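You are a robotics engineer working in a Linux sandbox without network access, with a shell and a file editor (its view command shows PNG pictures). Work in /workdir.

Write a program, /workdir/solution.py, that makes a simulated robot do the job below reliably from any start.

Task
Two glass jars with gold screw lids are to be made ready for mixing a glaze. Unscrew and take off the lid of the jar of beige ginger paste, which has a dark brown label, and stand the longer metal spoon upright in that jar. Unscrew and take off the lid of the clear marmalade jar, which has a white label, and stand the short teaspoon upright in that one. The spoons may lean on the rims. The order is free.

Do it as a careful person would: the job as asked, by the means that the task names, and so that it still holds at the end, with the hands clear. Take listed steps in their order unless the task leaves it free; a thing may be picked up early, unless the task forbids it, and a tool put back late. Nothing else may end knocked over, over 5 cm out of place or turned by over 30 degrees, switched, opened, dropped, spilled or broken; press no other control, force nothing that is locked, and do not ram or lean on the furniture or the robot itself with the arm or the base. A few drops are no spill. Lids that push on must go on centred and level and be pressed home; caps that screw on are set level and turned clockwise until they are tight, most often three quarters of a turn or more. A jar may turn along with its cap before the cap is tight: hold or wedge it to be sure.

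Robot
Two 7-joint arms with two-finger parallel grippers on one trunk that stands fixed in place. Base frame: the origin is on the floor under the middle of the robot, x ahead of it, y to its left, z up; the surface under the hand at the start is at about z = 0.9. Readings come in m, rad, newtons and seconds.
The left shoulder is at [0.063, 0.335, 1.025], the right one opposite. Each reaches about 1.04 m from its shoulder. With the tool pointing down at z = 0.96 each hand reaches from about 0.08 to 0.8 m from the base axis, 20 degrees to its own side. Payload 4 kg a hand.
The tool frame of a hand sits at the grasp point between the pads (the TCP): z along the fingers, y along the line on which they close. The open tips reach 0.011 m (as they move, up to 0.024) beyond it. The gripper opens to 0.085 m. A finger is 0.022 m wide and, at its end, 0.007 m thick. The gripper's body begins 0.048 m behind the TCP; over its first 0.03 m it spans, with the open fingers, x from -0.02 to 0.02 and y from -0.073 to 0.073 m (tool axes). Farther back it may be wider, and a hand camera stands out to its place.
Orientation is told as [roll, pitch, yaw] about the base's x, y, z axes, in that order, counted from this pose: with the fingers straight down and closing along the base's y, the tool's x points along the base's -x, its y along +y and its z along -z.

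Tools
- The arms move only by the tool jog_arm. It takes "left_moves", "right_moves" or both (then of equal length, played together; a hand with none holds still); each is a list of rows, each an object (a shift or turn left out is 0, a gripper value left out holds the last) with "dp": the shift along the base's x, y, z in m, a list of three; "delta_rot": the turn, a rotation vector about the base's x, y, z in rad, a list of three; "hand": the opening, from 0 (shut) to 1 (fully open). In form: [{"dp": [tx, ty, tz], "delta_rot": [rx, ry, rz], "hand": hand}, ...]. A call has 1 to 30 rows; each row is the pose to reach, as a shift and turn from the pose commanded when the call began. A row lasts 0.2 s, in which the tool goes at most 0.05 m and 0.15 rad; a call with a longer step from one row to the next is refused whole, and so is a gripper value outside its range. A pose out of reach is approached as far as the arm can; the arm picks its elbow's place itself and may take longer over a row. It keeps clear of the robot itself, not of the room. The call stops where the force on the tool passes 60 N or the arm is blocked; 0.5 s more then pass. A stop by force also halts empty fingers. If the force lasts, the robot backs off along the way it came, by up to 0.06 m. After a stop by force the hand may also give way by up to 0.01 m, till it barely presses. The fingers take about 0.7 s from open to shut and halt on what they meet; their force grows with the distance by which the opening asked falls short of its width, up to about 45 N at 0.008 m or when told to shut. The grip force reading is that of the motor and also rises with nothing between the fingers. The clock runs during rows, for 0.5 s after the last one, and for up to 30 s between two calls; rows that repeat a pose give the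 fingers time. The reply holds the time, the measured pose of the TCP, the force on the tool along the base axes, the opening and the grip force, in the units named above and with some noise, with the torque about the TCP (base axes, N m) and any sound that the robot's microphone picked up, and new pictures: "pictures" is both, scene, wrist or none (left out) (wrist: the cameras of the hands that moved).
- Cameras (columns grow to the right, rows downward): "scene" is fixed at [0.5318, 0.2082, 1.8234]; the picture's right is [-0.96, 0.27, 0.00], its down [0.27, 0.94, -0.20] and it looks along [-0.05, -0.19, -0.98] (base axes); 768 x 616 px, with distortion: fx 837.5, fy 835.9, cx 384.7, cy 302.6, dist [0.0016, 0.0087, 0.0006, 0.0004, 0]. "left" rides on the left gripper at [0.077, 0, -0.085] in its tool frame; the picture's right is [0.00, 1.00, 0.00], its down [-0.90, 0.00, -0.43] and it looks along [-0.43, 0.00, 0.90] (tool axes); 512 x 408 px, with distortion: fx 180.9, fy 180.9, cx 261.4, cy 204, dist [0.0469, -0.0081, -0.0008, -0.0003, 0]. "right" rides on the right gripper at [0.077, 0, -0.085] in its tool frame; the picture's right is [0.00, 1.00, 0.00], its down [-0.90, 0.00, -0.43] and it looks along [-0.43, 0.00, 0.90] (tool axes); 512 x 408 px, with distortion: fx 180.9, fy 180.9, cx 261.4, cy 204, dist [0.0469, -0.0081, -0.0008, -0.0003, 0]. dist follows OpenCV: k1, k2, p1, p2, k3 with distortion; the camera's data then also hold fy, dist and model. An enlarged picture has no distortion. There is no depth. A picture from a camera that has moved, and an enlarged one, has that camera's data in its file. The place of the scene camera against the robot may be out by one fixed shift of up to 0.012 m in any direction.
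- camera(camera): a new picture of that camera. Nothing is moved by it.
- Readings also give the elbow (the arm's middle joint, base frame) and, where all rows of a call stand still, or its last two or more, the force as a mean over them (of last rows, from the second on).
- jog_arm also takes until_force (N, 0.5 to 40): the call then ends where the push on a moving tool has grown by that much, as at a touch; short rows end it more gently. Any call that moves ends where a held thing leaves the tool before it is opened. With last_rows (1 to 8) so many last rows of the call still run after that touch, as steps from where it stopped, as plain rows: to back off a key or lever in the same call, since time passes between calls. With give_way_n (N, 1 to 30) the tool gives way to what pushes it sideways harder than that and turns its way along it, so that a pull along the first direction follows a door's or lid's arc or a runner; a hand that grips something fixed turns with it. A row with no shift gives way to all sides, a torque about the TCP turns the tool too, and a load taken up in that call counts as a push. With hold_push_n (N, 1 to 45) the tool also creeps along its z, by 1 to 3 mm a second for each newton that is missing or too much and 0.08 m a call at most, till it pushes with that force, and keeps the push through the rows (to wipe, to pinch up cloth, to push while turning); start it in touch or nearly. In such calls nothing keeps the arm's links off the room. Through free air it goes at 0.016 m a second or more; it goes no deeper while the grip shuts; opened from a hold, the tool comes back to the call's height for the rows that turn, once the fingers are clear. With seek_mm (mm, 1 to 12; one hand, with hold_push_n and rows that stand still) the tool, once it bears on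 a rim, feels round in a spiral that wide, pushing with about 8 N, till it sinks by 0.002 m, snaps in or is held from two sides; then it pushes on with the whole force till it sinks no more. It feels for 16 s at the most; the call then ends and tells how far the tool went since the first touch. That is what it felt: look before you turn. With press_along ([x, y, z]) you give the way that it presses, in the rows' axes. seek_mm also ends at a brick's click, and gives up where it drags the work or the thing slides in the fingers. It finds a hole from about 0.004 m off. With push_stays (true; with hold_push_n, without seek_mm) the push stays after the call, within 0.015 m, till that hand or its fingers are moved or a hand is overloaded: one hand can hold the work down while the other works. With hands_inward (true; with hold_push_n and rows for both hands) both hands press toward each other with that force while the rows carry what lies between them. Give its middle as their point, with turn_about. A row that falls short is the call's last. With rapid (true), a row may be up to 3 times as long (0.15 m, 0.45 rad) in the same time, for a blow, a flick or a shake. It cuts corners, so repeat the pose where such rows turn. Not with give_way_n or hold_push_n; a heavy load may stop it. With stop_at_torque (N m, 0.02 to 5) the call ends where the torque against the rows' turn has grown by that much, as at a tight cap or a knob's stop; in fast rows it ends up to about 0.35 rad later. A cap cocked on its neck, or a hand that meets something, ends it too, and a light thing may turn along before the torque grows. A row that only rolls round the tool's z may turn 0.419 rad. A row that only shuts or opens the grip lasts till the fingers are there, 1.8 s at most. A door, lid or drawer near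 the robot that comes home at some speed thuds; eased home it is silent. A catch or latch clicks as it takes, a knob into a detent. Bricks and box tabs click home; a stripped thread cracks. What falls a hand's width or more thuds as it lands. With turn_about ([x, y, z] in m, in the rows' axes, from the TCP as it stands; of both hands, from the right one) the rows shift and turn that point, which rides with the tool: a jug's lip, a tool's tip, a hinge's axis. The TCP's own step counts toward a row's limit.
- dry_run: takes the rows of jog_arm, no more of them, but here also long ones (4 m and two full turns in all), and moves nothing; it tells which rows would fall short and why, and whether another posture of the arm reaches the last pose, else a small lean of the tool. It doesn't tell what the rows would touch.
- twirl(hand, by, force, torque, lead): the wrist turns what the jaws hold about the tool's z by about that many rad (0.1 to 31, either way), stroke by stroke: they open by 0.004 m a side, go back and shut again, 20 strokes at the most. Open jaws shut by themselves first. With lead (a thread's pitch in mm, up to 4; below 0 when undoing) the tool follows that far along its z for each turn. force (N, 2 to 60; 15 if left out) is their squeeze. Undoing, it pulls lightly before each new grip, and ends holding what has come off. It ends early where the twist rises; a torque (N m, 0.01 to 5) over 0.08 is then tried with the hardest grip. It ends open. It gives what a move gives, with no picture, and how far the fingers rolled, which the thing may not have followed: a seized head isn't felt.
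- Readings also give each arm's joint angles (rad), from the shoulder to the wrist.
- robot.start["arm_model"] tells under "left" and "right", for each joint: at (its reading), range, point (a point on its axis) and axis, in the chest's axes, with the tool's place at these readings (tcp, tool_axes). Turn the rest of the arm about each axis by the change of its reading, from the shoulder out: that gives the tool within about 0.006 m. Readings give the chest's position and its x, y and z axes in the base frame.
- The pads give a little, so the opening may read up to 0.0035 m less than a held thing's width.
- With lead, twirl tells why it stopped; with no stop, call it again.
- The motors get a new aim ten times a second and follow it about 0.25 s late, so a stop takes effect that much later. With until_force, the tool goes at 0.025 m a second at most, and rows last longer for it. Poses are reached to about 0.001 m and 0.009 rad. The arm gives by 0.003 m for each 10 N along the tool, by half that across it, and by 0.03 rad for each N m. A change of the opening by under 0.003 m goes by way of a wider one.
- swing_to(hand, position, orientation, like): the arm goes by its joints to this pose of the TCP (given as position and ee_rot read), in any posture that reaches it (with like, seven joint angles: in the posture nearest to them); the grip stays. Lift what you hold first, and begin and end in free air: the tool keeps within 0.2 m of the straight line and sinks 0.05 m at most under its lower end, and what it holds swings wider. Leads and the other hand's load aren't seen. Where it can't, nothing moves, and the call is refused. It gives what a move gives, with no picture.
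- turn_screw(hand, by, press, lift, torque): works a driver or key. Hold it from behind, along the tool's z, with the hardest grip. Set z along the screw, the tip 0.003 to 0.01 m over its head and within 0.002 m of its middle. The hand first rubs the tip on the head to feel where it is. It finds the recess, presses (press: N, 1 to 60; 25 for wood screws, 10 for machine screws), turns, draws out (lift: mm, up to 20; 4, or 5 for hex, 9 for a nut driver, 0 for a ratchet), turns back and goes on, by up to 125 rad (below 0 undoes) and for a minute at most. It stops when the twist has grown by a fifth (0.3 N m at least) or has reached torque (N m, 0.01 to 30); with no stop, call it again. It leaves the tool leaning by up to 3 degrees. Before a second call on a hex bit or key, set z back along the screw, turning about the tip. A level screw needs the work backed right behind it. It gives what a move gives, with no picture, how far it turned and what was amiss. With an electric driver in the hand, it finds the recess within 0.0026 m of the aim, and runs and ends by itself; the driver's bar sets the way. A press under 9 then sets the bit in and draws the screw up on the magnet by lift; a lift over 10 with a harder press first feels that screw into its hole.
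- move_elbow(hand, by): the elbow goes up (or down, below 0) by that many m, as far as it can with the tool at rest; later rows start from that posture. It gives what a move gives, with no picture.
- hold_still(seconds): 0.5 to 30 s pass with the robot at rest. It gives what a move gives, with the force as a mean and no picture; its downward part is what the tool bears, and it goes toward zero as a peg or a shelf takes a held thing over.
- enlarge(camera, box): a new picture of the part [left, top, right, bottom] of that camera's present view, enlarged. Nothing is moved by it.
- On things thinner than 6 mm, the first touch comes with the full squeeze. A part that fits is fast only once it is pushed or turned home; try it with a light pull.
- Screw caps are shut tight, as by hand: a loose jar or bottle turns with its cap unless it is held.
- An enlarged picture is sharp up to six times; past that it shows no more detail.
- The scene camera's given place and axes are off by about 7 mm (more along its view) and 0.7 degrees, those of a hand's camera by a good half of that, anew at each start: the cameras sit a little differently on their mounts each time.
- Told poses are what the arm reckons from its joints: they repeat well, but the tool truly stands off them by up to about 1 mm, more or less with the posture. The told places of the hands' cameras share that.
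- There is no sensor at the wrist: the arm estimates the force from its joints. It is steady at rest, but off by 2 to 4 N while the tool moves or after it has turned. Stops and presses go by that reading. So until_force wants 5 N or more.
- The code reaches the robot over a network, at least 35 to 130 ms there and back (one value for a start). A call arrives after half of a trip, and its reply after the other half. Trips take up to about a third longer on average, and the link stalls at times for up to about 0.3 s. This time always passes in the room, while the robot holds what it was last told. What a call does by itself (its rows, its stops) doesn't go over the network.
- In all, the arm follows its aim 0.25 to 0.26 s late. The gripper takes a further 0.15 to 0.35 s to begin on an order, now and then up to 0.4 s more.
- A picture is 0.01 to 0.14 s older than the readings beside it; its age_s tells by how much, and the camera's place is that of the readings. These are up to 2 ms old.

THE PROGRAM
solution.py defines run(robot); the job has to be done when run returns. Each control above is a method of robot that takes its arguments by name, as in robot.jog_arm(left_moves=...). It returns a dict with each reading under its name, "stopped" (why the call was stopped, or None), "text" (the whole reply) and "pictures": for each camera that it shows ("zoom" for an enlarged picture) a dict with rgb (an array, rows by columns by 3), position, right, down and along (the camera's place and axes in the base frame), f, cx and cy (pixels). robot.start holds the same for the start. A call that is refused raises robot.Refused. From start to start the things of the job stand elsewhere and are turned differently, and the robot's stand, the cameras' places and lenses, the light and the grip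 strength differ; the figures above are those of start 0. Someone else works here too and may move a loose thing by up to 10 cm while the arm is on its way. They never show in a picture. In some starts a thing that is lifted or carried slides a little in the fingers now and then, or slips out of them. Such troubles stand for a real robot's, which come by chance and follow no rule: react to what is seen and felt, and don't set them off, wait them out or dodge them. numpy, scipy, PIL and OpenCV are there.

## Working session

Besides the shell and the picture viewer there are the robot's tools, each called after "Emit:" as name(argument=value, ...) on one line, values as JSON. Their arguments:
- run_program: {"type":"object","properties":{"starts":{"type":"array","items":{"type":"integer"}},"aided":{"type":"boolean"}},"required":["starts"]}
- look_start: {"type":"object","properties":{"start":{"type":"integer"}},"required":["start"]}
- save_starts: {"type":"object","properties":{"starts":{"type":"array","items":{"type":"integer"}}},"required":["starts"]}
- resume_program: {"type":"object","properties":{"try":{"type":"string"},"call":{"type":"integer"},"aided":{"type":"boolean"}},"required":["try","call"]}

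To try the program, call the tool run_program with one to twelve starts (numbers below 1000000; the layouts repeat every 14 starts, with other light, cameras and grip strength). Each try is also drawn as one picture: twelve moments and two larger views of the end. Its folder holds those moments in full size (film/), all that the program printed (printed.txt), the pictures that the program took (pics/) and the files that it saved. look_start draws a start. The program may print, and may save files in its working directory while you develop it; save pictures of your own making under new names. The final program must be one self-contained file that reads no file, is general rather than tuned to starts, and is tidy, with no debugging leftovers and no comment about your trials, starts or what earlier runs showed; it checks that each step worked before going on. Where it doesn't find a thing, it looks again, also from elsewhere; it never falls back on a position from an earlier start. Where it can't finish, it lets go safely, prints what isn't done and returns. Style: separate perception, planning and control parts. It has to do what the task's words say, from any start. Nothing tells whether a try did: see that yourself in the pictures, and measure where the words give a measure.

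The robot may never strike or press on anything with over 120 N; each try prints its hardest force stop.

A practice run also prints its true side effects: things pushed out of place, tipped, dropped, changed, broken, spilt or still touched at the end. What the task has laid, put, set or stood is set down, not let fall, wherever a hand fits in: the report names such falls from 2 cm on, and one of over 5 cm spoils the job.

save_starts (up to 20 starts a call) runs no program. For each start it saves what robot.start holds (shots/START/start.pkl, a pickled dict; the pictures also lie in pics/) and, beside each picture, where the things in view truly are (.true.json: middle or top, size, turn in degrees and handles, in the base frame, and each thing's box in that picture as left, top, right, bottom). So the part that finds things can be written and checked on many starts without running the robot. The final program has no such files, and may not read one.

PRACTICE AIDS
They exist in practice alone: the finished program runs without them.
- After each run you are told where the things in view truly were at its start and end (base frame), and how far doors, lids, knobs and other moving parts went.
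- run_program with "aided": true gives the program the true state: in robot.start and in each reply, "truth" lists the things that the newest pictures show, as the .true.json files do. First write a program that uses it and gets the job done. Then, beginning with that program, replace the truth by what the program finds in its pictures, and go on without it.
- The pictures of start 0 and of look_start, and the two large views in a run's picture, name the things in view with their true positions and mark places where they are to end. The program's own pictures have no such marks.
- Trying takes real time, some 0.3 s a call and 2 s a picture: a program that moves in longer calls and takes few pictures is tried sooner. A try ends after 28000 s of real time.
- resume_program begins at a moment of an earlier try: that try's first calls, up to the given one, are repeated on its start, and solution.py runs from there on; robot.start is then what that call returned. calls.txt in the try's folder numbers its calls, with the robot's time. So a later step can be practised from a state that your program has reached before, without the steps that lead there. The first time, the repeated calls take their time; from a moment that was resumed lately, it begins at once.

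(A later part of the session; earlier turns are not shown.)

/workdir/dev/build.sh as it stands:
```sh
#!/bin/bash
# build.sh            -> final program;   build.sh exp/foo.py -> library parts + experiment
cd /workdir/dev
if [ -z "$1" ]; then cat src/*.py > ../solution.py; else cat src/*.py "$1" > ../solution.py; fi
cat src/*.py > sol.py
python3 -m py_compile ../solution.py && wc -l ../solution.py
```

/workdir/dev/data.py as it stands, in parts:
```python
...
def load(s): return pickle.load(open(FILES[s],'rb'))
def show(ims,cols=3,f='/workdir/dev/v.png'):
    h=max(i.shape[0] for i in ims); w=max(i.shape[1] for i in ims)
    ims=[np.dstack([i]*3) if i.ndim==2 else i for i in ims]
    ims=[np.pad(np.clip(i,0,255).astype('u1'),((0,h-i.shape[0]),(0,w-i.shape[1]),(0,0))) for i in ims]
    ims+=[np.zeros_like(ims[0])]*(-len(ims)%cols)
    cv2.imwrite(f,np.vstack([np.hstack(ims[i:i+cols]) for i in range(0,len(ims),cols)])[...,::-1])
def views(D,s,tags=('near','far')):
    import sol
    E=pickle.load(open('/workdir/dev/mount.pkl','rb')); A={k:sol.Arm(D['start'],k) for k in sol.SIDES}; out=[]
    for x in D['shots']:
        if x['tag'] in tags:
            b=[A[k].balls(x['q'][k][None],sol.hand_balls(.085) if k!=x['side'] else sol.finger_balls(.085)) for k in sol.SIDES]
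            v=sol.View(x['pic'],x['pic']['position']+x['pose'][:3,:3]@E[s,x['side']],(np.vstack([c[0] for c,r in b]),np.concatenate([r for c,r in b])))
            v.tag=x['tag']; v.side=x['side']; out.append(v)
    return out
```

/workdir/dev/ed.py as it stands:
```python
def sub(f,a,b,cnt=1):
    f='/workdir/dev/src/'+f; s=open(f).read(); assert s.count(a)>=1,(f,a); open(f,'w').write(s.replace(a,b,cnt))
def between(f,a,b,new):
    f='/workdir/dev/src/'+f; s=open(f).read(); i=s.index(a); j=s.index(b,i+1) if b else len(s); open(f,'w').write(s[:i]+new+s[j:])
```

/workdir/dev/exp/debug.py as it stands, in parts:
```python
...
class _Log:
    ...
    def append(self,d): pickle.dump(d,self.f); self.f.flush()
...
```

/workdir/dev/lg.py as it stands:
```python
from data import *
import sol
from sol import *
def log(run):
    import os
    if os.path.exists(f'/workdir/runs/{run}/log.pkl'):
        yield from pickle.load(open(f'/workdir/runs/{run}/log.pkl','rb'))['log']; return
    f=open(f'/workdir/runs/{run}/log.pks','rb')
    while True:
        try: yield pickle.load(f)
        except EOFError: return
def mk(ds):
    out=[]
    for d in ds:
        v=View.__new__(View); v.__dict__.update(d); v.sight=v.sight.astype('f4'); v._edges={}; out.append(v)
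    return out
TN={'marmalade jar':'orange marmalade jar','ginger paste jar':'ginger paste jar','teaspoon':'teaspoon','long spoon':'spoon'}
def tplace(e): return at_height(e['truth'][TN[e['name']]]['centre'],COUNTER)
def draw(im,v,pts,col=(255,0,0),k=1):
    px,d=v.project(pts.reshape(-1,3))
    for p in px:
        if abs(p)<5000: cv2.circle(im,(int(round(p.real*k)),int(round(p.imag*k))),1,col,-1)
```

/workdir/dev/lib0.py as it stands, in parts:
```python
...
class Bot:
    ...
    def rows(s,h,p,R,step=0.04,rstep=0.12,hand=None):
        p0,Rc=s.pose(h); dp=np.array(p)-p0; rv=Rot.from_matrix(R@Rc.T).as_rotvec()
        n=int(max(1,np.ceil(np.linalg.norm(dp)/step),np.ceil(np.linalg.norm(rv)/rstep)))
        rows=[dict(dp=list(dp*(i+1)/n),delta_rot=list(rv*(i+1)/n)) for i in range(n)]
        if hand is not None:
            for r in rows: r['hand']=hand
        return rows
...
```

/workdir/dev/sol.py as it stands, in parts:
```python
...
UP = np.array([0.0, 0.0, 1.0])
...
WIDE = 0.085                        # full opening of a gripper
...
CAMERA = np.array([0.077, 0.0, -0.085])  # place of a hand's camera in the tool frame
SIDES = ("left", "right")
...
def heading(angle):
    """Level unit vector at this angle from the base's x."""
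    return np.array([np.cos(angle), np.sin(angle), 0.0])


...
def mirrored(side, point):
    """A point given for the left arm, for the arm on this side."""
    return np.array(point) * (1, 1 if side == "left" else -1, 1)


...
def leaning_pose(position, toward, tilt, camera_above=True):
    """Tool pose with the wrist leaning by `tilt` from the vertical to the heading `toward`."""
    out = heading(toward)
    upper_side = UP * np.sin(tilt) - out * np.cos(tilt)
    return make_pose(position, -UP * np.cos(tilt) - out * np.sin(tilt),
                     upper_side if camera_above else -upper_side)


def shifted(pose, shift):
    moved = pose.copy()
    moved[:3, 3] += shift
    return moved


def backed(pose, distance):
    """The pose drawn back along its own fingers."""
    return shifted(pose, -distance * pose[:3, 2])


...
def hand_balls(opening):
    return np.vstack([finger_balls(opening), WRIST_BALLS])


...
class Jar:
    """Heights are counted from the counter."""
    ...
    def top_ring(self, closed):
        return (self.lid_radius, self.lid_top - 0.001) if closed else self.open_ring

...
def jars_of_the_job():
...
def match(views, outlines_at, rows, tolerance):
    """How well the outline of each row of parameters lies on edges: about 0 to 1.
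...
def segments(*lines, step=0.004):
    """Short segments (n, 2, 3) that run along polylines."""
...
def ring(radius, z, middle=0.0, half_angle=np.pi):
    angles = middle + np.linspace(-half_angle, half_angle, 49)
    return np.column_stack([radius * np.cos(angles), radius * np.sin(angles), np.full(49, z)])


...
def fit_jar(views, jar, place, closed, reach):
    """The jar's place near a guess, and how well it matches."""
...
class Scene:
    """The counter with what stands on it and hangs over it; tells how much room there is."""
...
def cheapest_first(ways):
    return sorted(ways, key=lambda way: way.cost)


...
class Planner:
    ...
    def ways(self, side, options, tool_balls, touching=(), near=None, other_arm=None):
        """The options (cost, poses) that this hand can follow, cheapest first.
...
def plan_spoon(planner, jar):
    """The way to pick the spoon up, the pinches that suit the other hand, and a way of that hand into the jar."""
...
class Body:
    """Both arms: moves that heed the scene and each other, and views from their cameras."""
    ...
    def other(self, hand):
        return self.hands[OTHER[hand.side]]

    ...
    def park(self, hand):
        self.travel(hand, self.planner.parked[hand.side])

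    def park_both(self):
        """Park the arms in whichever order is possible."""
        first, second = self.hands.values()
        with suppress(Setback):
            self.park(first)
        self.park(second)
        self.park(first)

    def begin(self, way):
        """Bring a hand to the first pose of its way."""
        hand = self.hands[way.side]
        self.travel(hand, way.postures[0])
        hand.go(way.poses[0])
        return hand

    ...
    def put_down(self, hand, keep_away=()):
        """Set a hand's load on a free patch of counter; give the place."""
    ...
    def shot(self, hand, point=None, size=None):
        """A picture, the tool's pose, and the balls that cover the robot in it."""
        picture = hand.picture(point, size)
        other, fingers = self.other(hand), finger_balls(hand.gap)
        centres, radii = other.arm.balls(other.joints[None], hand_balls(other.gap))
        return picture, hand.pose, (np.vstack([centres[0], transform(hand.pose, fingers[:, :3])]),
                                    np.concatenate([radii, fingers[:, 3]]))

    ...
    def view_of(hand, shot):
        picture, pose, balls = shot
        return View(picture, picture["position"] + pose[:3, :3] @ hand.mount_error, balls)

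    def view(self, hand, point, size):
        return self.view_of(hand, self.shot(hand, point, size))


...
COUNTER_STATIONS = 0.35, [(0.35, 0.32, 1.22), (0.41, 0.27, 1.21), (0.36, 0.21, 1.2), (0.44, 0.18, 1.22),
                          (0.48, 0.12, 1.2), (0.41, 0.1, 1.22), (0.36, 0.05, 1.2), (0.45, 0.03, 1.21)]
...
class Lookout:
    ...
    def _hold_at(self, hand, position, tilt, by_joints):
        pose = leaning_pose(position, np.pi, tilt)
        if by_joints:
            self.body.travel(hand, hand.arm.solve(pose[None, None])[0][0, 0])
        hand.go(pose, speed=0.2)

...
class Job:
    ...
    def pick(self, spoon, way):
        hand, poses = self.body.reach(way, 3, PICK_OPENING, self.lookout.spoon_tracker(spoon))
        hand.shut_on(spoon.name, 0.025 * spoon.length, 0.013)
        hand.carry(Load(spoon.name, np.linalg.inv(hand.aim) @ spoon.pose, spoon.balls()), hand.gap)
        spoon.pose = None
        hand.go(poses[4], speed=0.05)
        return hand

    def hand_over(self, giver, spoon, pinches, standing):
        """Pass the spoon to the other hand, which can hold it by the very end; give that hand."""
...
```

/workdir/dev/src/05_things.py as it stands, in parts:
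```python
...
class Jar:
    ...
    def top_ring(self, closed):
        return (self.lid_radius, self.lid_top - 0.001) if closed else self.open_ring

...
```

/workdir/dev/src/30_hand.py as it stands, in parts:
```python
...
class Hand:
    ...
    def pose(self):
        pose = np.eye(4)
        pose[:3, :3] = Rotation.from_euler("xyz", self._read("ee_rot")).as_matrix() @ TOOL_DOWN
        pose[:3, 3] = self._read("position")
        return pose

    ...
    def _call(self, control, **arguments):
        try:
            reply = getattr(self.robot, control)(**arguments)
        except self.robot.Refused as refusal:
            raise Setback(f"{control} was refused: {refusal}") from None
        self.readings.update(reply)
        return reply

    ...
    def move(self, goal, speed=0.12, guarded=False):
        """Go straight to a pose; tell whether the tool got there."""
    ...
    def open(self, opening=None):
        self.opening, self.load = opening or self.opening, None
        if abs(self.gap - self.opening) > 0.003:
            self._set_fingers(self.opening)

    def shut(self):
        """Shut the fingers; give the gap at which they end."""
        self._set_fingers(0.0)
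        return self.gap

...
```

View /workdir/dev/v.png

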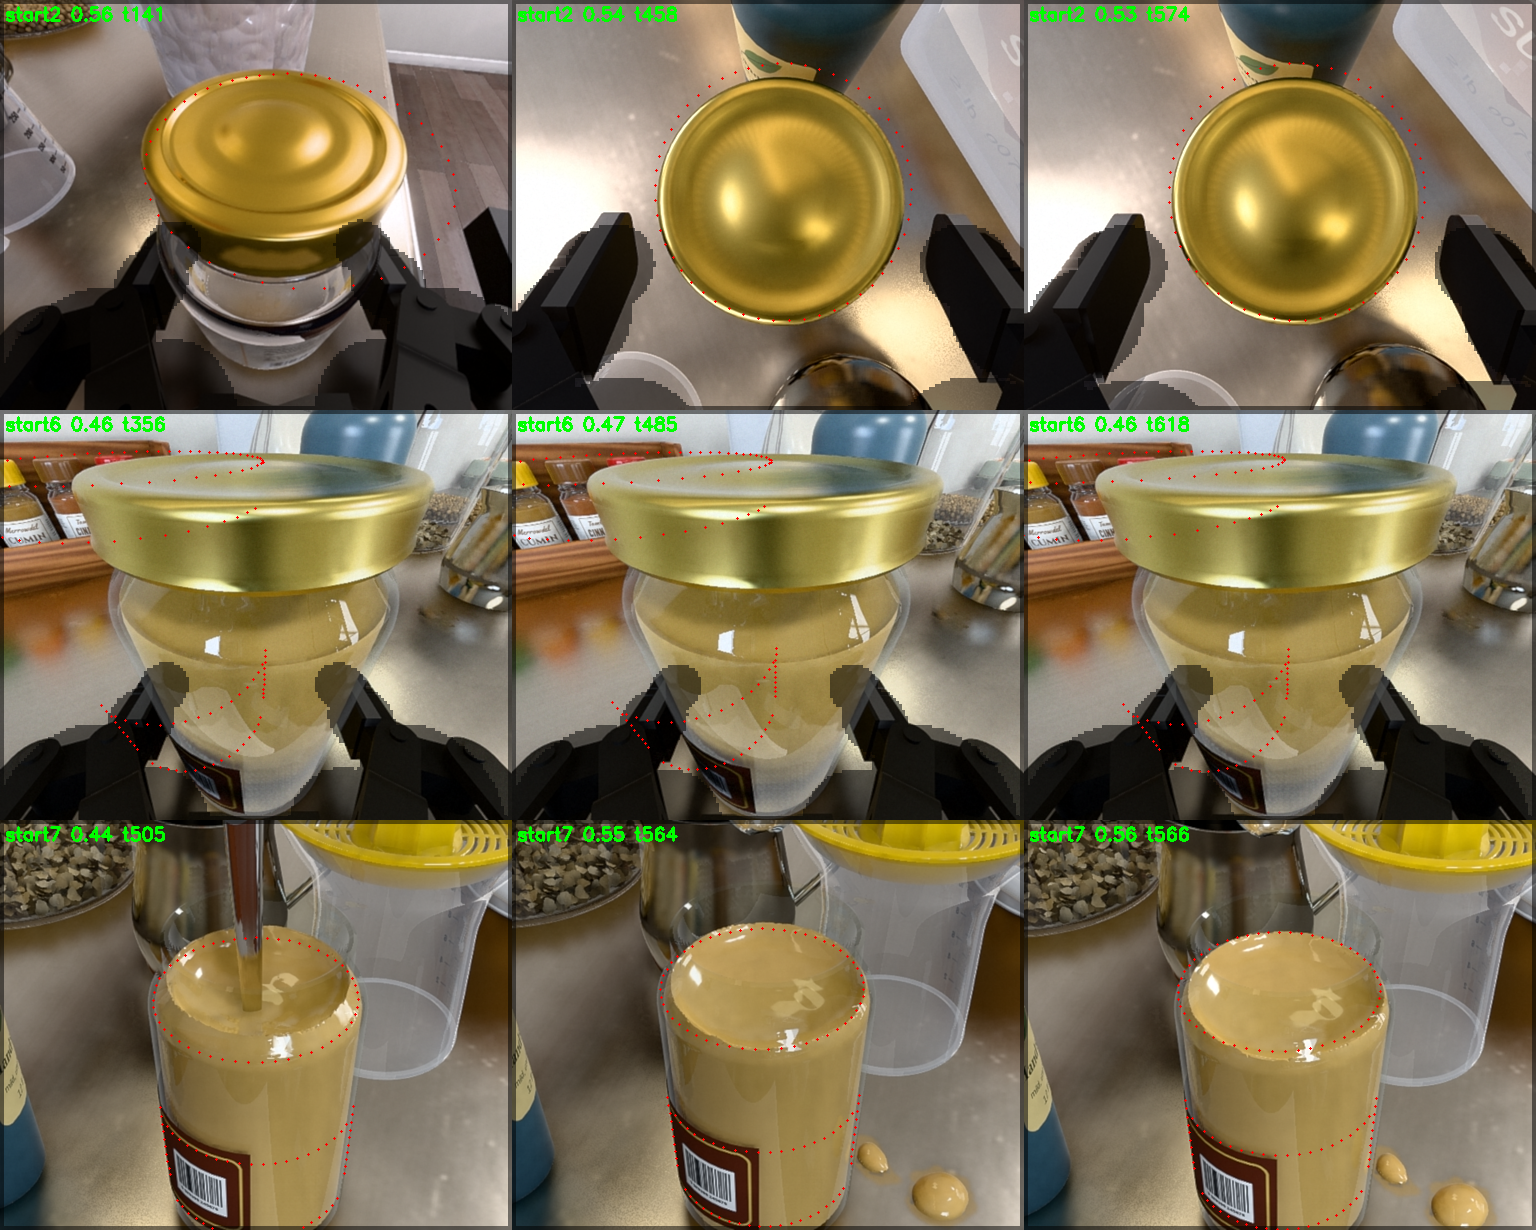

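```bash
cd /workdir && grep -vE " jar |find " runs/018_start11/log.txt | awk '/> pick/{n++} n>=1' | cut -c1-135 | head -100
```

```text
246s #149 > pick 
250s #150 > begin left [0.43  0.218 1.016] dir -180 tilt 0 cost 0.3
255s #153 spoon teas lying 1  score 0.76 turn 1.0 err [ 3.  1. -0.] -> [ 2.  0. -0.]
258s #155 spoon teas lying 1  score 0.85 turn 0.2 err [ 2.  0. -0.] -> [ 1.  0. -0.]
260s #157 spoon teas lying 1  score 0.87 turn 0.4 err [ 1.  0. -0.] -> [ 2.  0. -0.]
263s #159 shut left 0.0064 F [0.9 0.1 1.7]
264s #160 SETBACK the teaspoon slipped out of the left hand
264s #160 > clear_hands 
266s #161 STOP left swing_to stopped (left hand): the held thing left the tool; the commanded pose is now the measured 
266s #161 SETBACK the left hand fell short: stopped (left hand): the held thing left the tool; the commanded pose is now the measured o
270s #162 > survey rss 514
363s #228 spoon long lying 1  score 0.84 turn 0.2 err [ 3.  2. -0.] -> [ 2. -1. -0.]
370s #231 spoon teas lying 1  score 0.72 turn 1.0 err [ 1.  3. -0.] -> [ 2.  1. -0.]
374s #232 > pick 
378s #233 > begin left [0.426 0.208 1.016] dir -180 tilt 0 cost 0.3
384s #236 spoon teas lying 1  score 0.72 turn 0.0 err [ 2.  1. -0.] -> [ 2.  0. -0.]
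386s #238 spoon teas lying 1  score 0.74 turn 0.2 err [ 2.  0. -0.] -> [ 2.  0. -0.]
388s #240 spoon teas lying 1  score 0.77 turn 0.1 err [ 2.  0. -0.] -> [ 1.  0. -0.]
391s #242 shut left 0.0064 F [1.  1.6 0.2]
394s #243 STOP left jog_arm stopped in row 5 (left hand): the held thing left the tool; the commanded pose is now the 
394s #243 SETBACK the teaspoon slipped out of the left hand
394s #243 > clear_hands 
394s #244 STOP left swing_to stopped (left hand): the held thing left the tool; the commanded pose is now the measured 
394s #244 SETBACK the left hand fell short: stopped (left hand): the held thing left the tool; the commanded pose is now the measured o
399s #245 > survey rss 581
494s #311 spoon long lying 1  score 0.85 turn 0.2 err [ 3.  2. -0.] -> [ 2. -1. -0.]
502s #314 spoon teas lying 1  score 0.74 turn 1.5 err [ 0.  3. -0.] -> [ 2.  0. -0.]
505s #315 > pick 
512s #316 > begin left [0.416 0.201 1.016] dir -180 tilt 0 cost 0.3
517s #319 spoon teas lying 1  score 0.76 turn 0.5 err [ 2.  0. -0.] -> [ 2. -0. -0.]
520s #321 spoon teas lying 1  score 0.79 turn 0.4 err [ 2. -0. -0.] -> [ 2. -0. -0.]
522s #323 spoon teas lying 1  score 0.75 turn 0.1 err [ 2. -0. -0.] -> [ 2. -0. -0.]
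525s #325 shut left 0.0064 F [ 0.3  0.3 -0.1]
526s #326 > hand_over 
526s #326 > begin left [0.48  0.16  1.021] dir 90 tilt 40 cost 2.1
533s #327 STOP left swing_to stopped (left hand): the held thing left the tool; the commanded pose is now the measured 
533s #327 SETBACK the teaspoon slipped out of the left hand
533s #327 > clear_hands 
537s #328 > survey rss 581
629s #394 spoon long lying 1  score 0.85 turn 0.1 err [ 3.  2. -0.] -> [ 3. -1. -0.]
636s #397 spoon teas lying 1  score 0.58 turn 2.2 err [-2.  2. -0.] -> [ 1. -0. -0.]
643s #401 spoon teas lying 1  score 0.32 turn 6.6 err [631. -29.  -0.] -> [ 646. -107.   -0.]
650s #406 spoon teas lying 1  score 0.33 turn 4.0 err [392. 342.  -0.] -> [363. 373.  -0.]
655s #408 > open 
655s #408 > begin left [0.628 0.106 0.98 ] dir 90 tilt 76 cost 1.5
674s #418 shut left 0.0731 F [-0.6  0.  -1.2]
674s #419 > begin right [0.598 0.002 1.094] dir -150 tilt 30 cost 2.6
684s #423 shut right 0.0689 F [-0.8 -2.7  0.1]
698s #433 shut right 0.0689 F [ 0.7 -1.3  1.6]
718s #442 > put_down 
718s #442 > begin right [0.5  0.13 0.97] dir -105 tilt 30 cost 1.7
734s #450 > pick 
738s #451 > begin left [0.553 0.289 1.016] dir -180 tilt 0 cost 0.4
746s #454 spoon long lying 1  score 0.83 turn 0.1 err [ 3. -1. -0.] -> [ 1. -1. -0.]
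749s #456 spoon long lying 1  score 0.81 turn 0.1 err [ 1. -1. -0.] -> [ 1. -0. -0.]
751s #458 spoon long lying 1  score 0.73 turn 0.1 err [ 1. -0. -0.] -> [ 1. -1. -0.]
754s #460 shut left 0.0073 F [-0.4 -0.3 -1.5]
755s #461 > hand_over 
755s #461 > begin left [0.676 0.216 1.018] dir 120 tilt 40 cost 1.8
758s #462 STOP left swing_to stopped (left hand): the held thing left the tool; the commanded pose is now the measured 
758s #462 SETBACK the long spoon slipped out of the left hand
758s #462 > clear_hands 
766s #464 > survey rss 583
864s #530 spoon long lying 1  score 0.85 turn 2.6 err [ 3.  3. -0.] -> [ 3. -0. -0.]
873s #533 spoon teas lying 1  score 0.58 turn 1.9 err [-2.  2. -0.] -> [-1. -0. -0.]
875s #536 spoon teas lying 1  score 0.47 turn 6.1 err [-45.  -3.  -0.] -> [-15.   0.  -0.]
882s #540 spoon teas lying 1  score 0.42 turn 13.2 err [269. 355.  -0.] -> [345. 297.  -0.]
884s #541 > pick 
888s #542 > begin left [0.555 0.284 1.016] dir -180 tilt 0 cost 0.3
896s #545 spoon long lying 1  score 0.80 turn 0.1 err [ 3. -0. -0.] -> [ 2. -0. -0.]
898s #547 spoon long lying 1  score 0.84 turn 0.1 err [ 2. -0. -0.] -> [ 2. -0. -0.]
900s #549 spoon long lying 1  score 0.76 turn 0.1 err [ 2. -0. -0.] -> [ 2. -0. -0.]
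904s #551 shut left 0.0073 F [ 0.7 -0.9  1.4]
905s #552 > hand_over 
905s #552 > begin left [0.596 0.296 1.018] dir 120 tilt 40 cost 1.6
913s #555 > begin right [0.604 0.164 1.086] dir -117 tilt 66 cost 0.8
922s #561 spoon long held 2 unmoved 0.37 score 0.41 turn 1.8 err [ 2. -1.  0.] -> [ 5. -1. -3.]
924s #564 spoon long held 2 unmoved 0.30 score 0.41 turn 1.1 err [ 2. -0.  0.] -> [ 4. -0. -4.]
929s #566 shut right 0.0036 F [0.2 1.6 2.8]
938s #569 > lower_into 
938s #569 > begin right [0.628 0.008 1.233] dir -150 tilt 50 cost 0.5
948s #574 > begin left [0.584 0.186 1.051] dir 105 tilt 65 cost 1.5
957s #579 spoon long held 1 unmoved 0.69 score 0.69 turn 1.0 err [ 2. -0. -0.] -> [ 2.  2. -0.]
958s #582 spoon long held 1 unmoved 0.67 score 0.67 turn 0.7 err [ 2. -1. -0.] -> [ 2.  1. -0.]
977s #590 > begin left [0.584 0.186 1.051] dir 105 tilt 65 cost 1.5
991s #604 handle True 80186 ([0.634, 0.001, 0.997], 77, [0.902, 1.091])
991s #604 > pick 
991s #604 > begin right [0.39  0.163 1.016] dir -180 tilt 0 cost 0.3
1010s #609 spoon teas lying 1  score 0.82 turn 0.5 err [-1. -0. -0.] -> [ 0.  3. -0.]
1012s #611 spoon teas lying 1  score 0.81 turn 0.1 err [ 0.  3. -0.] -> [ 1.  3. -0.]
1014s #613 spoon teas lying 1  score 0.77 turn 0.2 err [ 1.  3. -0.] -> [ 0.  3. -0.]
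1018s #615 shut right 0.0064 F [-1.7  1.2 -0.2]
1019s #616 > hand_over 
1019s #616 > begin right [0.48  0.276 1.015] dir -90 tilt 70 cost 2.3
1033s #622 > begin left [0.435 0.341 1.121] dir 154 tilt 40 cost 0.9
1036s #626 spoon teas held 2 unmoved 0.50 score 0.48 turn 1.7 err [ 2. -1.  0.] -> [ 3. -1. -1.]
1039s #629 spoon teas held 2 unmoved 0.34 score 0.35 turn 7.5 err [ 2. -1. -0.] -> [-3. -1.  8.]
1043s #631 shut left 0.0036 F [ 0.1 -1.9  1.7]
1056s #637 > lower_into 
1056s #637 > begin left [ 0.486 -0.148  1.164] dir 75 tilt 35 cost 0.8
```

```bash
cd /workdir && cat > dev/exp/r18.py <<'EOF'


def run(robot):
    robot.start['pictures']={s:robot.camera(camera=s)['pictures'][s] for s in SIDES}
    body=Body(robot); L,R=body.hands['left'],body.hands['right']
    r=L.readings
    np.set_printoptions(precision=4,suppress=True,linewidth=200)
    def st(tag):
        rep=L._call('enlarge',camera='left',box=[156,160,366,328])
        t=[t for t in rep['truth'] if t['name']=='teaspoon']
        print(tag,round(r['time'],1),np.array(r['left_position']),r['left_finger_gap'],r['left_gripper_force'],r['left_ft_force'],[{k:v for k,v in x.items() if k in('centre','yaw','tilt','foot_top_z','size')} for x in t])
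    st('open'); L.shut(); st('shut')
    for k in range(6):
        L.move(shifted(L.aim,[0,0,.004 if k<3 else .01]),speed=.05); print(r['stopped']); st('lift')
EOF
dev/build.sh exp/r18.py
```

```text
1756 ../solution.py
```

Emit:
resume_program(try="018_start11", call=158, aided=true)

```text
start 11: the program ran to its end; ended at 269 s after 17 calls; force stops 0; side effects: none; picture: runs/019_start11/film.png
truly, at the start (base frame, m): ginger paste jar middle [0.627, 0.02, 0.962], turned 114.0 degrees; spoon middle [0.555, 0.286, 0.909], turned 112.0 degrees; ginger jar top [0.627, 0.02, 0.905], turned 114.0 degrees; orange marmalade jar middle [0.478, -0.148, 0.951], turned -20.0 degrees; teaspoon middle [0.429, 0.218, 0.907], turned 48.0 degrees; jam jar top [0.478, -0.148, 0.904], turned -20.0 degrees; lid middle [0.478, -0.148, 0.999], turned -20.0 degrees; batter tub lid middle [0.523, -0.335, 1.105], turned -90.0 degrees; yellow citrus reamer middle [0.624, -0.137, 1.03], turned -90.0 degrees; batter tub middle [0.523, -0.335, 1.003], turned -90.0 degrees; juicer cup middle [0.616, -0.137, 0.961], turned -90.0 degrees; gold jar lid middle [0.627, 0.02, 1.022], turned 114.0 degrees; steel milk jug middle [0.719, -0.186, 0.947], turned -150.0 degrees; hand soap pump middle [0.775, 0.014, 1.091], slid to -0.0 (shut 0.0, open 0.012); front lid clip middle [0.838, -0.066, 1.1], turned to 0.0 degrees (shut 0.0, open 110.0); hand soap bottle middle [0.783, 0.01, 0.986], turned -65.0 degrees
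truly, at the end (base frame, m): ginger paste jar middle [0.627, 0.02, 0.962], turned 114.0 degrees; spoon middle [0.555, 0.286, 0.909], turned 112.0 degrees; ginger jar top [0.627, 0.02, 0.905], turned 114.0 degrees; orange marmalade jar middle [0.478, -0.149, 0.951], turned -21.0 degrees; teaspoon middle [0.424, 0.209, 0.907], turned 50.0 degrees; jam jar top [0.478, -0.149, 0.904], turned -21.0 degrees; lid middle [0.478, 0.016, 0.907], turned -97.0 degrees; batter tub lid middle [0.523, -0.335, 1.105], turned -90.0 degrees; gold jar lid middle [0.627, 0.02, 1.022], turned 114.0 degrees; batter tub middle [0.523, -0.335, 1.003], turned -90.0 degrees; spare tub lid middle [0.677, -0.509, 1.107], turned -90.0 degrees; juicer cup middle [0.616, -0.137, 0.961], turned -90.0 degrees; yellow citrus reamer middle [0.624, -0.137, 1.03], turned -90.0 degrees; hand soap bottle middle [0.783, 0.01, 0.986], turned -65.0 degrees; hand soap pump middle [0.775, 0.014, 1.091], slid to -0.0 (shut 0.0, open 0.012); spare tub middle [0.677, -0.512, 1.004], turned -90.0 degrees
truly, parts that move: hand soap pump slides from 0 (shut) to 12 (open) mm: -0 at the start, -0 to -0 on the way, -0 at the end; front lid clip turns from 0 (shut) to 110 (open) degrees: 0 at the start, 0 to 0 on the way, 0 at the end
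open 261.6 [0.4304 0.2192 0.9257] 0.0305 0.0 [1.0, -0.2, 1.9] [{'centre': [0.429, 0.218, 0.907], 'size': [0.14, 0.029, 0.014], 'yaw': 48.0, 'tilt': 0, 'foot_top_z': [0.9, 0.914]}]
shut 263.3 [0.4305 0.2193 0.9261] 0.0064 50.6 [1.0, 0.2, 1.6] [{'centre': [0.429, 0.218, 0.907], 'size': [0.14, 0.029, 0.014], 'yaw': 48.0, 'tilt': 0, 'foot_top_z': [0.9, 0.914]}]
None
lift 264.2 [0.4306 0.2188 0.9293] 0.0064 50.2 [1.3, 0.6, -0.7] [{'centre': [0.429, 0.218, 0.91], 'size': [0.14, 0.029, 0.014], 'yaw': 48.0, 'tilt': 0, 'foot_top_z': [0.903, 0.917]}]
None
lift 265.1 [0.4304 0.2188 0.9336] 0.0064 50.3 [0.3, 0.5, -2.2] [{'centre': [0.429, 0.218, 0.914], 'size': [0.14, 0.029, 0.014], 'yaw': 48.0, 'tilt': 0, 'foot_top_z': [0.907, 0.922]}]
None
lift 265.9 [0.4306 0.2189 0.9379] 0.0064 50.5 [0.7, -0.4, -1.2] [{'centre': [0.429, 0.218, 0.919], 'size': [0.14, 0.029, 0.014], 'yaw': 48.0, 'tilt': 0, 'foot_top_z': [0.911, 0.926]}]
None
lift 267.1 [0.4306 0.2186 0.9479] 0.0064 50.3 [1.0, -0.5, -2.6] [{'centre': [0.43, 0.217, 0.929], 'size': [0.14, 0.029, 0.014], 'yaw': 48.0, 'tilt': 0, 'foot_top_z': [0.922, 0.936]}]
None
lift 268.1 [0.4307 0.2198 0.9575] 0.0064 0.0 [0.7, 1.0, -0.3] [{'centre': [0.425, 0.21, 0.911], 'size': [0.14, 0.029, 0.014], 'yaw': 50.0, 'tilt': 19, 'foot_top_z': [0.894, 0.929]}]
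stopped in row 2 (left hand): the held thing left the tool; the commanded pose is now the measured one
lift 269.3 [0.4298 0.2198 0.9632] 0.0 37.5 [2.5, 2.1, 0.8] [{'centre': [0.424, 0.209, 0.907], 'size': [0.14, 0.029, 0.014], 'yaw': 50.0, 'tilt': 18, 'foot_top_z': [0.896, 0.919]}]
```

```bash
cd /workdir
cd dev && cat > t_ring.py <<'EOF'
from lg import *
import glob,os
E=[]
for run in sorted(glob.glob('/workdir/runs/01[458]_start*')):
    run=os.path.basename(run)
    for e in log(run):
        if e['kind']=='jar' and TN[e['name']] in e['truth']:
            e['run']=run; e['true']=tplace(e); e['lid']=e['truth'].get('lid' if e['name'][0]=='m' else 'gold jar lid'); del e['truth']; E.append(e)
pickle.dump(E,open('jarlooks.pkl','wb')); print(len(E))
J={j.name:j for j in jars_of_the_job()}
for e in E:
    v=mk(e['views'])[0]; jar=J[e['name']]; p=e['true']; eye=v.origin-p-[0,0,jar.lid_top]
    el=np.degrees(np.arctan2(eye[2],np.hypot(*eye[:2])))
    if not e['closed'] or el<50: continue
    r0,z=jar.top_ring(True); unit=segments(ring(r0,0))/r0
    G=np.array(list(itertools.product(np.arange(-.005,.0051,.0005),np.arange(-.005,.0051,.0005),np.arange(-.004,.0021,.00025))))
    s=match([v],lambda rows,_:unit[None]*(r0+rows[:,2])[:,None,None,None]+(p+z*UP+np.pad(rows[:,:2],((0,0),(0,1))))[:,None,None],G,.0004)
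    b=G[s.argmax()]; print(e['run'],e['name'][:4],f"el {el:.0f} d {np.linalg.norm(eye)*1000:.0f} was {e['score']:.2f} now {s.max():.2f}",(b*1000).round(1),e['lid'] and e['lid']['centre'][2])
EOF
python3 t_ring.py
```

```text
Traceback (most recent call last):
  File "/workdir/dev/t_ring.py", line 6, in <module>
    for e in log(run):
             ~~~^^^^^
  File "/workdir/dev/lg.py", line 8, in log
    f=open(f'/workdir/runs/{run}/log.pks','rb')
FileNotFoundError: [Errno 2] No such file or directory: '/workdir/runs/014_start0/log.pks'
```

```bash
cd /workdir/dev && sed -i 's/01\[458\]_start/01[58]_start/' t_ring.py && python3 t_ring.py
```

```text
155
015_start0 marm el 79 d 172 was 1.13 now 0.99 [ 0.5 -1.  -0.7] 1.0
015_start0 ging el 86 d 174 was 0.87 now 0.97 [-0.  -1.  -0.7] 1.022
015_start1 marm el 77 d 182 was 1.03 now 0.90 [ 1.  -0.  -1.2] 0.999
015_start1 marm el 77 d 182 was 1.06 now 0.94 [ 0.5 -0.  -0.7] 1.001
015_start1 marm el 76 d 182 was 1.07 now 0.95 [-0.5 -0.5 -0.7] 1.002
015_start1 ging el 86 d 149 was 0.63 now 0.94 [ 1.   0.5 -1. ] 1.022
015_start1 ging el 87 d 118 was 0.56 now 0.92 [ 1.5  0.5 -1.2] 1.022
015_start1 ging el 86 d 144 was 0.61 now 0.93 [ 1.5 -0.  -1. ] 1.022
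015_start1 ging el 77 d 183 was 1.02 now 0.95 [ 0.5 -0.  -1. ] 1.022
018_start10 ging el 85 d 142 was 0.65 now 1.00 [-0. -1. -1.] 1.022
018_start10 ging el 86 d 110 was 0.64 now 1.00 [-1.  -1.5 -1.5] 1.022
018_start10 ging el 76 d 84 was 1.06 now 0.94 [-0.  -1.  -1.5] 1.022
018_start10 ging el 84 d 137 was 0.65 now 0.96 [-0.5 -1.  -1.2] 1.022
018_start2 ging el 82 d 144 was 0.61 now 0.98 [-0.5  3.  -3. ] 1.022
018_start2 ging el 88 d 113 was 0.54 now 0.98 [-0.   2.  -1.7] 1.022
018_start2 ging el 82 d 144 was 0.59 now 0.97 [-0.5  1.5 -1.7] 1.022
018_start2 ging el 88 d 114 was 0.53 now 0.98 [-0.   1.5 -1.7] 1.022
018_start2 ging el 82 d 145 was 0.61 now 0.98 [-0.5  1.5 -1.5] 1.022
018_start2 ging el 88 d 114 was 0.55 now 0.97 [-0.   1.5 -1.7] 1.022
018_start2 ging el 83 d 144 was 0.61 now 1.00 [-0.5  1.5 -1.7] 1.022
018_start2 ging el 88 d 112 was 0.53 now 1.00 [-0.   2.  -1.7] 1.022
```

```bash
cd /workdir/dev && cat > t_ring2.py <<'EOF'
from lg import *
E=[e for e in pickle.load(open('jarlooks.pkl','rb')) if e['closed'] and e['lid'] and e['lid']['centre'][2]<(1.0005 if e['name'][0]=='m' else 1.0225)]
J={j.name:j for j in jars_of_the_job()}
for e in E:
    e['v']=mk(e['views'])[0]; eye=e['v'].origin-e['true']-[0,0,J[e['name']].lid_top]; e['el']=np.degrees(np.arctan2(eye[2],np.hypot(*eye[:2]))); e['d']=np.linalg.norm(eye)
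E=[e for e in E if e['d']>.095]
for name,jar in J.items():
    S=[e for e in E if e['name']==name]; top=[e for e in S if e['el']>50]; side=[e for e in S if e['el']<=50][::2]; print(name,len(top),len(side))
    for dr,dz in [(0,1),(.7,1),(1.2,1),(.5,2),(1,2),(1.5,2),(.5,3),(1,3)]:
        Jar.top_ring=lambda s,c:(s.lid_radius-dr/1000,s.lid_top-dz/1000)
        line=f'{dr} {dz}:'
        for G in (top,side):
            R=[fit_jar([e['v']],jar,e['true']+[.001,.001,0],True,.006) for e in G]
            sc=np.array([r[1] for r in R]); er=np.array([np.linalg.norm(r[0]-e['true']) for r,e in zip(R,G)])*1000
            line+=f'  score {sc.mean():.2f} min {sc.min():.2f} err {er.mean():.1f} max {er.max():.1f} |'
        print(line,flush=True)
EOF
python3 t_ring2.py
```

```text
marmalade jar 2 10
0 1:  score 1.08 min 1.03 err 3.9 max 6.5 |  score 0.76 min 0.60 err 1.5 max 3.1 |
0.7 1:  score 1.14 min 1.11 err 1.5 max 1.6 |  score 0.84 min 0.67 err 1.6 max 3.1 |
1.2 1:  score 1.15 min 1.14 err 1.2 max 1.6 |  score 0.88 min 0.69 err 1.6 max 3.3 |
0.5 2:  score 1.13 min 1.09 err 3.3 max 5.3 |  score 0.78 min 0.62 err 1.5 max 3.1 |
1 2:  score 1.15 min 1.14 err 1.1 max 1.7 |  score 0.81 min 0.61 err 1.5 max 3.4 |
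1.5 2:  score 1.12 min 1.11 err 1.3 max 1.4 |  score 0.83 min 0.62 err 1.6 max 3.1 |
0.5 3:  score 1.14 min 1.11 err 0.8 max 1.6 |  score 0.74 min 0.58 err 1.6 max 3.1 |
1 3:  score 1.14 min 1.13 err 0.9 max 1.1 |  score 0.76 min 0.59 err 1.6 max 3.1 |
ginger paste jar 16 12
0 1:  score 0.64 min 0.53 err 2.2 max 4.6 |  score 0.80 min 0.69 err 1.5 max 2.9 |
0.7 1:  score 0.95 min 0.67 err 1.7 max 3.1 |  score 0.86 min 0.75 err 1.5 max 2.9 |
1.2 1:  score 1.12 min 1.05 err 1.5 max 2.4 |  score 0.87 min 0.76 err 1.6 max 2.8 |
0.5 2:  score 0.98 min 0.70 err 1.7 max 3.1 |  score 0.75 min 0.61 err 1.5 max 4.2 |
1 2:  score 1.13 min 1.08 err 1.5 max 2.4 |  score 0.75 min 0.62 err 1.2 max 2.5 |
1.5 2:  score 1.15 min 1.09 err 1.5 max 2.1 |  score 0.75 min 0.62 err 1.5 max 2.7 |
0.5 3:  score 1.10 min 1.01 err 1.5 max 2.5 |  score 0.62 min 0.52 err 2.1 max 4.3 |
1 3:  score 1.16 min 1.11 err 1.6 max 2.3 |  score 0.63 min 0.53 err 2.1 max 4.2 |
```

```bash
cd /workdir/dev && python3 - <<'EOF'
from ed import *
sub('05_things.py','(self.lid_radius, self.lid_top - 0.001) if closed','(self.lid_radius - 0.0013, self.lid_top - 0.001) if closed')
EOF
./build.sh exp/debug.py; cat > t_false.py <<'EOF'
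from lg import *
E=pickle.load(open('jarlooks.pkl','rb')); J={j.name:j for j in jars_of_the_job()}
rng=np.random.default_rng(0); T={}; F={}; N={}
for e in E[::2]:
    v=mk(e['views'])[0]; jar=J[e['name']]; key=(e['name'][:4],e['closed'])
    if np.linalg.norm(v.origin-e['true']-[0,0,jar.lid_top])<.09: continue
    p,s=fit_jar([v],jar,e['true']+[.002,.002,0],e['closed'],.036); T.setdefault(key,[]).append((s,np.linalg.norm(p-e['true'])*1000))
    for d in (.03,.05,.075):
        g=e['true']+d*heading(rng.random()*7)
        p,s=fit_jar([v],jar,g,e['closed'],.036)
        if np.linalg.norm(p-e['true'])>.008: F.setdefault(key,[]).append((s,np.linalg.norm(p-g)*1000))
        N.setdefault(key,[]).append(fit_jar([v],jar,g,e['closed'],.006)[1])
for k in T:
    t=np.array(T[k]); f=np.array(F[k]); print(k,'true',np.sort(t[:,0])[:8].round(2),'err max',np.sort(t[:,1])[-3:].round(1),'\n   false',len(f),f[np.argsort(-f[:,0])[:6]].round(2).tolist(),'\n   narrow',len(N[k]),np.sort(N[k])[::-1][:6].round(2))
EOF
time python3 t_false.py
```

```text
1830 ../solution.py
('marm', True) true [0.57 0.7  0.78 0.79 0.79 0.84 0.88 0.89] err max [3.2 3.4 8.2] 
   false 17 [[0.58, 41.95], [0.55, 39.74], [0.43, 10.8], [0.42, 41.3], [0.34, 28.17], [0.32, 12.23]] 
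   narrow 42 [0.43 0.33 0.32 0.31 0.29 0.27]
('marm', False) true [0.68 0.73 0.75 0.77 0.8  0.9  0.94 0.95] err max [2.8 2.8 3.1] 
   false 14 [[0.5, 35.32], [0.44, 41.03], [0.42, 39.45], [0.4, 40.34], [0.4, 53.59], [0.37, 42.57]] 
   narrow 33 [0.6  0.34 0.31 0.22 0.2  0.2 ]
('ging', True) true [0.76 0.76 0.84 0.86 0.87 0.91 0.92 0.93] err max [2.4 2.5 2.5] 
   false 28 [[0.55, 24.06], [0.33, 31.59], [0.33, 42.05], [0.33, 40.74], [0.32, 24.78], [0.31, 36.86]] 
   narrow 57 [0.3  0.28 0.26 0.25 0.25 0.24]
('ging', False) true [0.44 0.46 0.53 0.56 0.56 0.62 0.64 0.68] err max [3.3 4.6 5.9] 
   false 23 [[0.42, 29.53], [0.42, 41.48], [0.34, 30.49], [0.33, 37.36], [0.3, 26.41], [0.3, 42.01]] 
   narrow 54 [0.42 0.29 0.29 0.28 0.26 0.25]
real	0m16.773s
user	0m16.658s
sys	0m0.824s
```

```bash
cd /workdir && cat > dev/exp/flip.py <<'EOF'


import pickle,sys
def run(robot):
    np.set_printoptions(precision=4,suppress=True,linewidth=200)
    job=Job(robot); body=job.body; s=10
    class U(pickle.Unpickler):
        def find_class(self,m,n): return globals()[n] if m=='sol' else super().find_class(m,n)
    cloud,border,old=U(open(f'/workdir/dev/found{s}.pkl','rb')).load(); E=pickle.load(open('/workdir/dev/mount.pkl','rb'))
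    for k,h in body.hands.items(): h.mount_error=E[s,k]
    for a,b in zip(job.jars,old): a.place=b.place; a.spoon.pose=b.spoon.pose
    job.planner.scene=Scene(cloud,border,job.jars); body.park_both()
    for jar in job.jars:
        sp=jar.spoon
        picking,pinches,standing=plan_spoon(job.planner,job.jars[0] if jar is job.jars[0] else replace(job.jars[0],spoon=sp))
        h=job.hand_over(job.pick(sp,picking),sp,pinches,standing)
        F=np.diag([1.,-1,-1,1]); F[2,3]=.1*sp.length
        h.load.pose=h.load.pose@F; h.load.tip_up=.3
        P=body.put_down(h); print('put',P); jar.lid_place=P; body.park_both()
    out=[]
    for k,h in body.hands.items():
        h.open(WIDE)
        for i,st in enumerate(COUNTER_STATIONS[1]):
            job.lookout._hold_at(h,mirrored(k,st),.35,i==0); out.append(('near',body.view_of(h,body.shot(h)).__dict__))
        body.park(h)
    tr={t['name']:t for t in robot.camera(camera='scene')['truth']}; print(tr['spoon'],tr['teaspoon'])
    for n in ('spoon','teaspoon'):
        m=np.array(tr[n]['centre']); h=body.hands['left' if m[1]>-.1 else 'right']; body.park(body.other(h))
        job.lookout._hold_at(h,np.clip(m+(-0.1,0,0.3),(0.35,-0.35,1.2),(0.48,0.35,1.2)),.35,True); out.append((n,body.view(h,m,.23).__dict__))
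        opts=[(0,[shifted(backed(p,.17),-p[:3,:3]@CAMERA)]) for p in (leaning_pose(m,np.radians(tr[n]['yaw']+d),t) for d in (90,-90,80,-80) for t in (1.0,1.1,.9))]
        W=cheapest_first(w for k in SIDES for w in job.planner.ways(k,opts,hand_balls(WIDE)))
        if W:
            body.park_both(); h=body.begin(W[0]); out.append((n+'side',body.view(h,m,.2).__dict__)); body.park(h)
    pickle.dump(dict(views=out,truth=tr,border=border),open('flip.pkl','wb'))
EOF
dev/build.sh exp/flip.py
```

```text
1776 ../solution.py
```

Emit:
run_program(starts=[10], aided=true)

```text
start 10: the program ran to its end; ended at 224 s after 128 calls; force stops 0; side effects: none; picture: runs/020_start10/film.png
truly, at the start (base frame, m): ginger paste jar middle [0.809, 0.107, 0.962], turned -152.0 degrees; spoon middle [0.665, 0.225, 0.909], turned 78.0 degrees; ginger jar top [0.809, 0.107, 0.905], turned -152.0 degrees; orange marmalade jar middle [0.421, -0.122, 0.951], turned -1.0 degrees; teaspoon middle [0.583, -0.048, 0.907], turned 4.0 degrees; jam jar top [0.421, -0.122, 0.904], turned -1.0 degrees; lid middle [0.421, -0.122, 0.999], turned -1.0 degrees; batter tub lid middle [0.523, -0.385, 1.105], turned -90.0 degrees; yellow citrus reamer middle [0.624, -0.187, 1.03], turned -90.0 degrees; batter tub middle [0.523, -0.385, 1.003], turned -90.0 degrees; juicer cup middle [0.616, -0.187, 0.961], turned -90.0 degrees
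truly, at the end (base frame, m): ginger paste jar middle [0.809, 0.107, 0.962], turned -152.0 degrees; spoon middle [0.615, 0.14, 0.91], turned -40.0 degrees; ginger jar top [0.809, 0.107, 0.905], turned -152.0 degrees; orange marmalade jar middle [0.421, -0.122, 0.951], turned -1.0 degrees; teaspoon middle [0.578, 0.001, 0.908], turned -39.0 degrees; batter tub lid middle [0.523, -0.385, 1.105], turned -90.0 degrees; lid middle [0.421, -0.122, 0.999], turned -1.0 degrees; batter tub middle [0.523, -0.385, 1.003], turned -90.0 degrees; yellow citrus reamer middle [0.624, -0.187, 1.03], turned -90.0 degrees; hand soap pump middle [0.775, -0.036, 1.091], slid to -0.0 (shut 0.0, open 0.012); juicer cup middle [0.616, -0.187, 0.961], turned -90.0 degrees; hand soap bottle middle [0.783, -0.04, 0.986], turned -65.0 degrees; gold jar lid middle [0.809, 0.107, 1.022], turned -152.0 degrees; front lid clip middle [0.838, -0.116, 1.1], turned to 0.0 degrees (shut 0.0, open 110.0); spare tub lid middle [0.677, -0.559, 1.107], turned -90.0 degrees; left lid clip middle [0.891, -0.019, 1.1], turned to 0.0 degrees (shut 0.0, open 110.0)
truly, parts that move: hand soap pump slides from 0 (shut) to 12 (open) mm: -0 at the start, -0 to -0 on the way, -0 at the end; left lid clip turns from 0 (shut) to 110 (open) degrees: 0 at the start, 0 to 0 on the way, 0 at the end; front lid clip turns from 0 (shut) to 110 (open) degrees: 0 at the start, 0 to 0 on the way, 0 at the end
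put [ 0.6326 -0.0424  0.9   ]
put [0.6906 0.079  0.9   ]
{'name': 'spoon', 'centre': [0.615, 0.14, 0.91], 'size': [0.189, 0.039, 0.018], 'yaw': -40.0, 'tilt': 177, 'foot_top_z': [0.897, 0.922], 'handles': [[0.595, 0.157, 0.911]]} {'name': 'teaspoon', 'centre': [0.578, 0.001, 0.908], 'size': [0.14, 0.029, 0.014], 'yaw': -39.0, 'tilt': 176, 'foot_top_z': [0.897, 0.919], 'handles': [[0.563, 0.013, 0.909]]}
```

```bash
cd /workdir/dev && cat > t_flip.py <<'EOF'
from lg import *
D=pickle.load(open('/workdir/runs/020_start10/flip.pkl','rb'))
Z={k:mk([v])[0] for k,v in D['views'] if k!='near'}
if __name__=='__main__': show([cv2.resize(v.rgb,None,fx=1.4,fy=1.4) for v in Z.values()],2); print(list(Z))
EOF
python3 t_flip.py
```

```text
['spoon', 'teaspoon']
```

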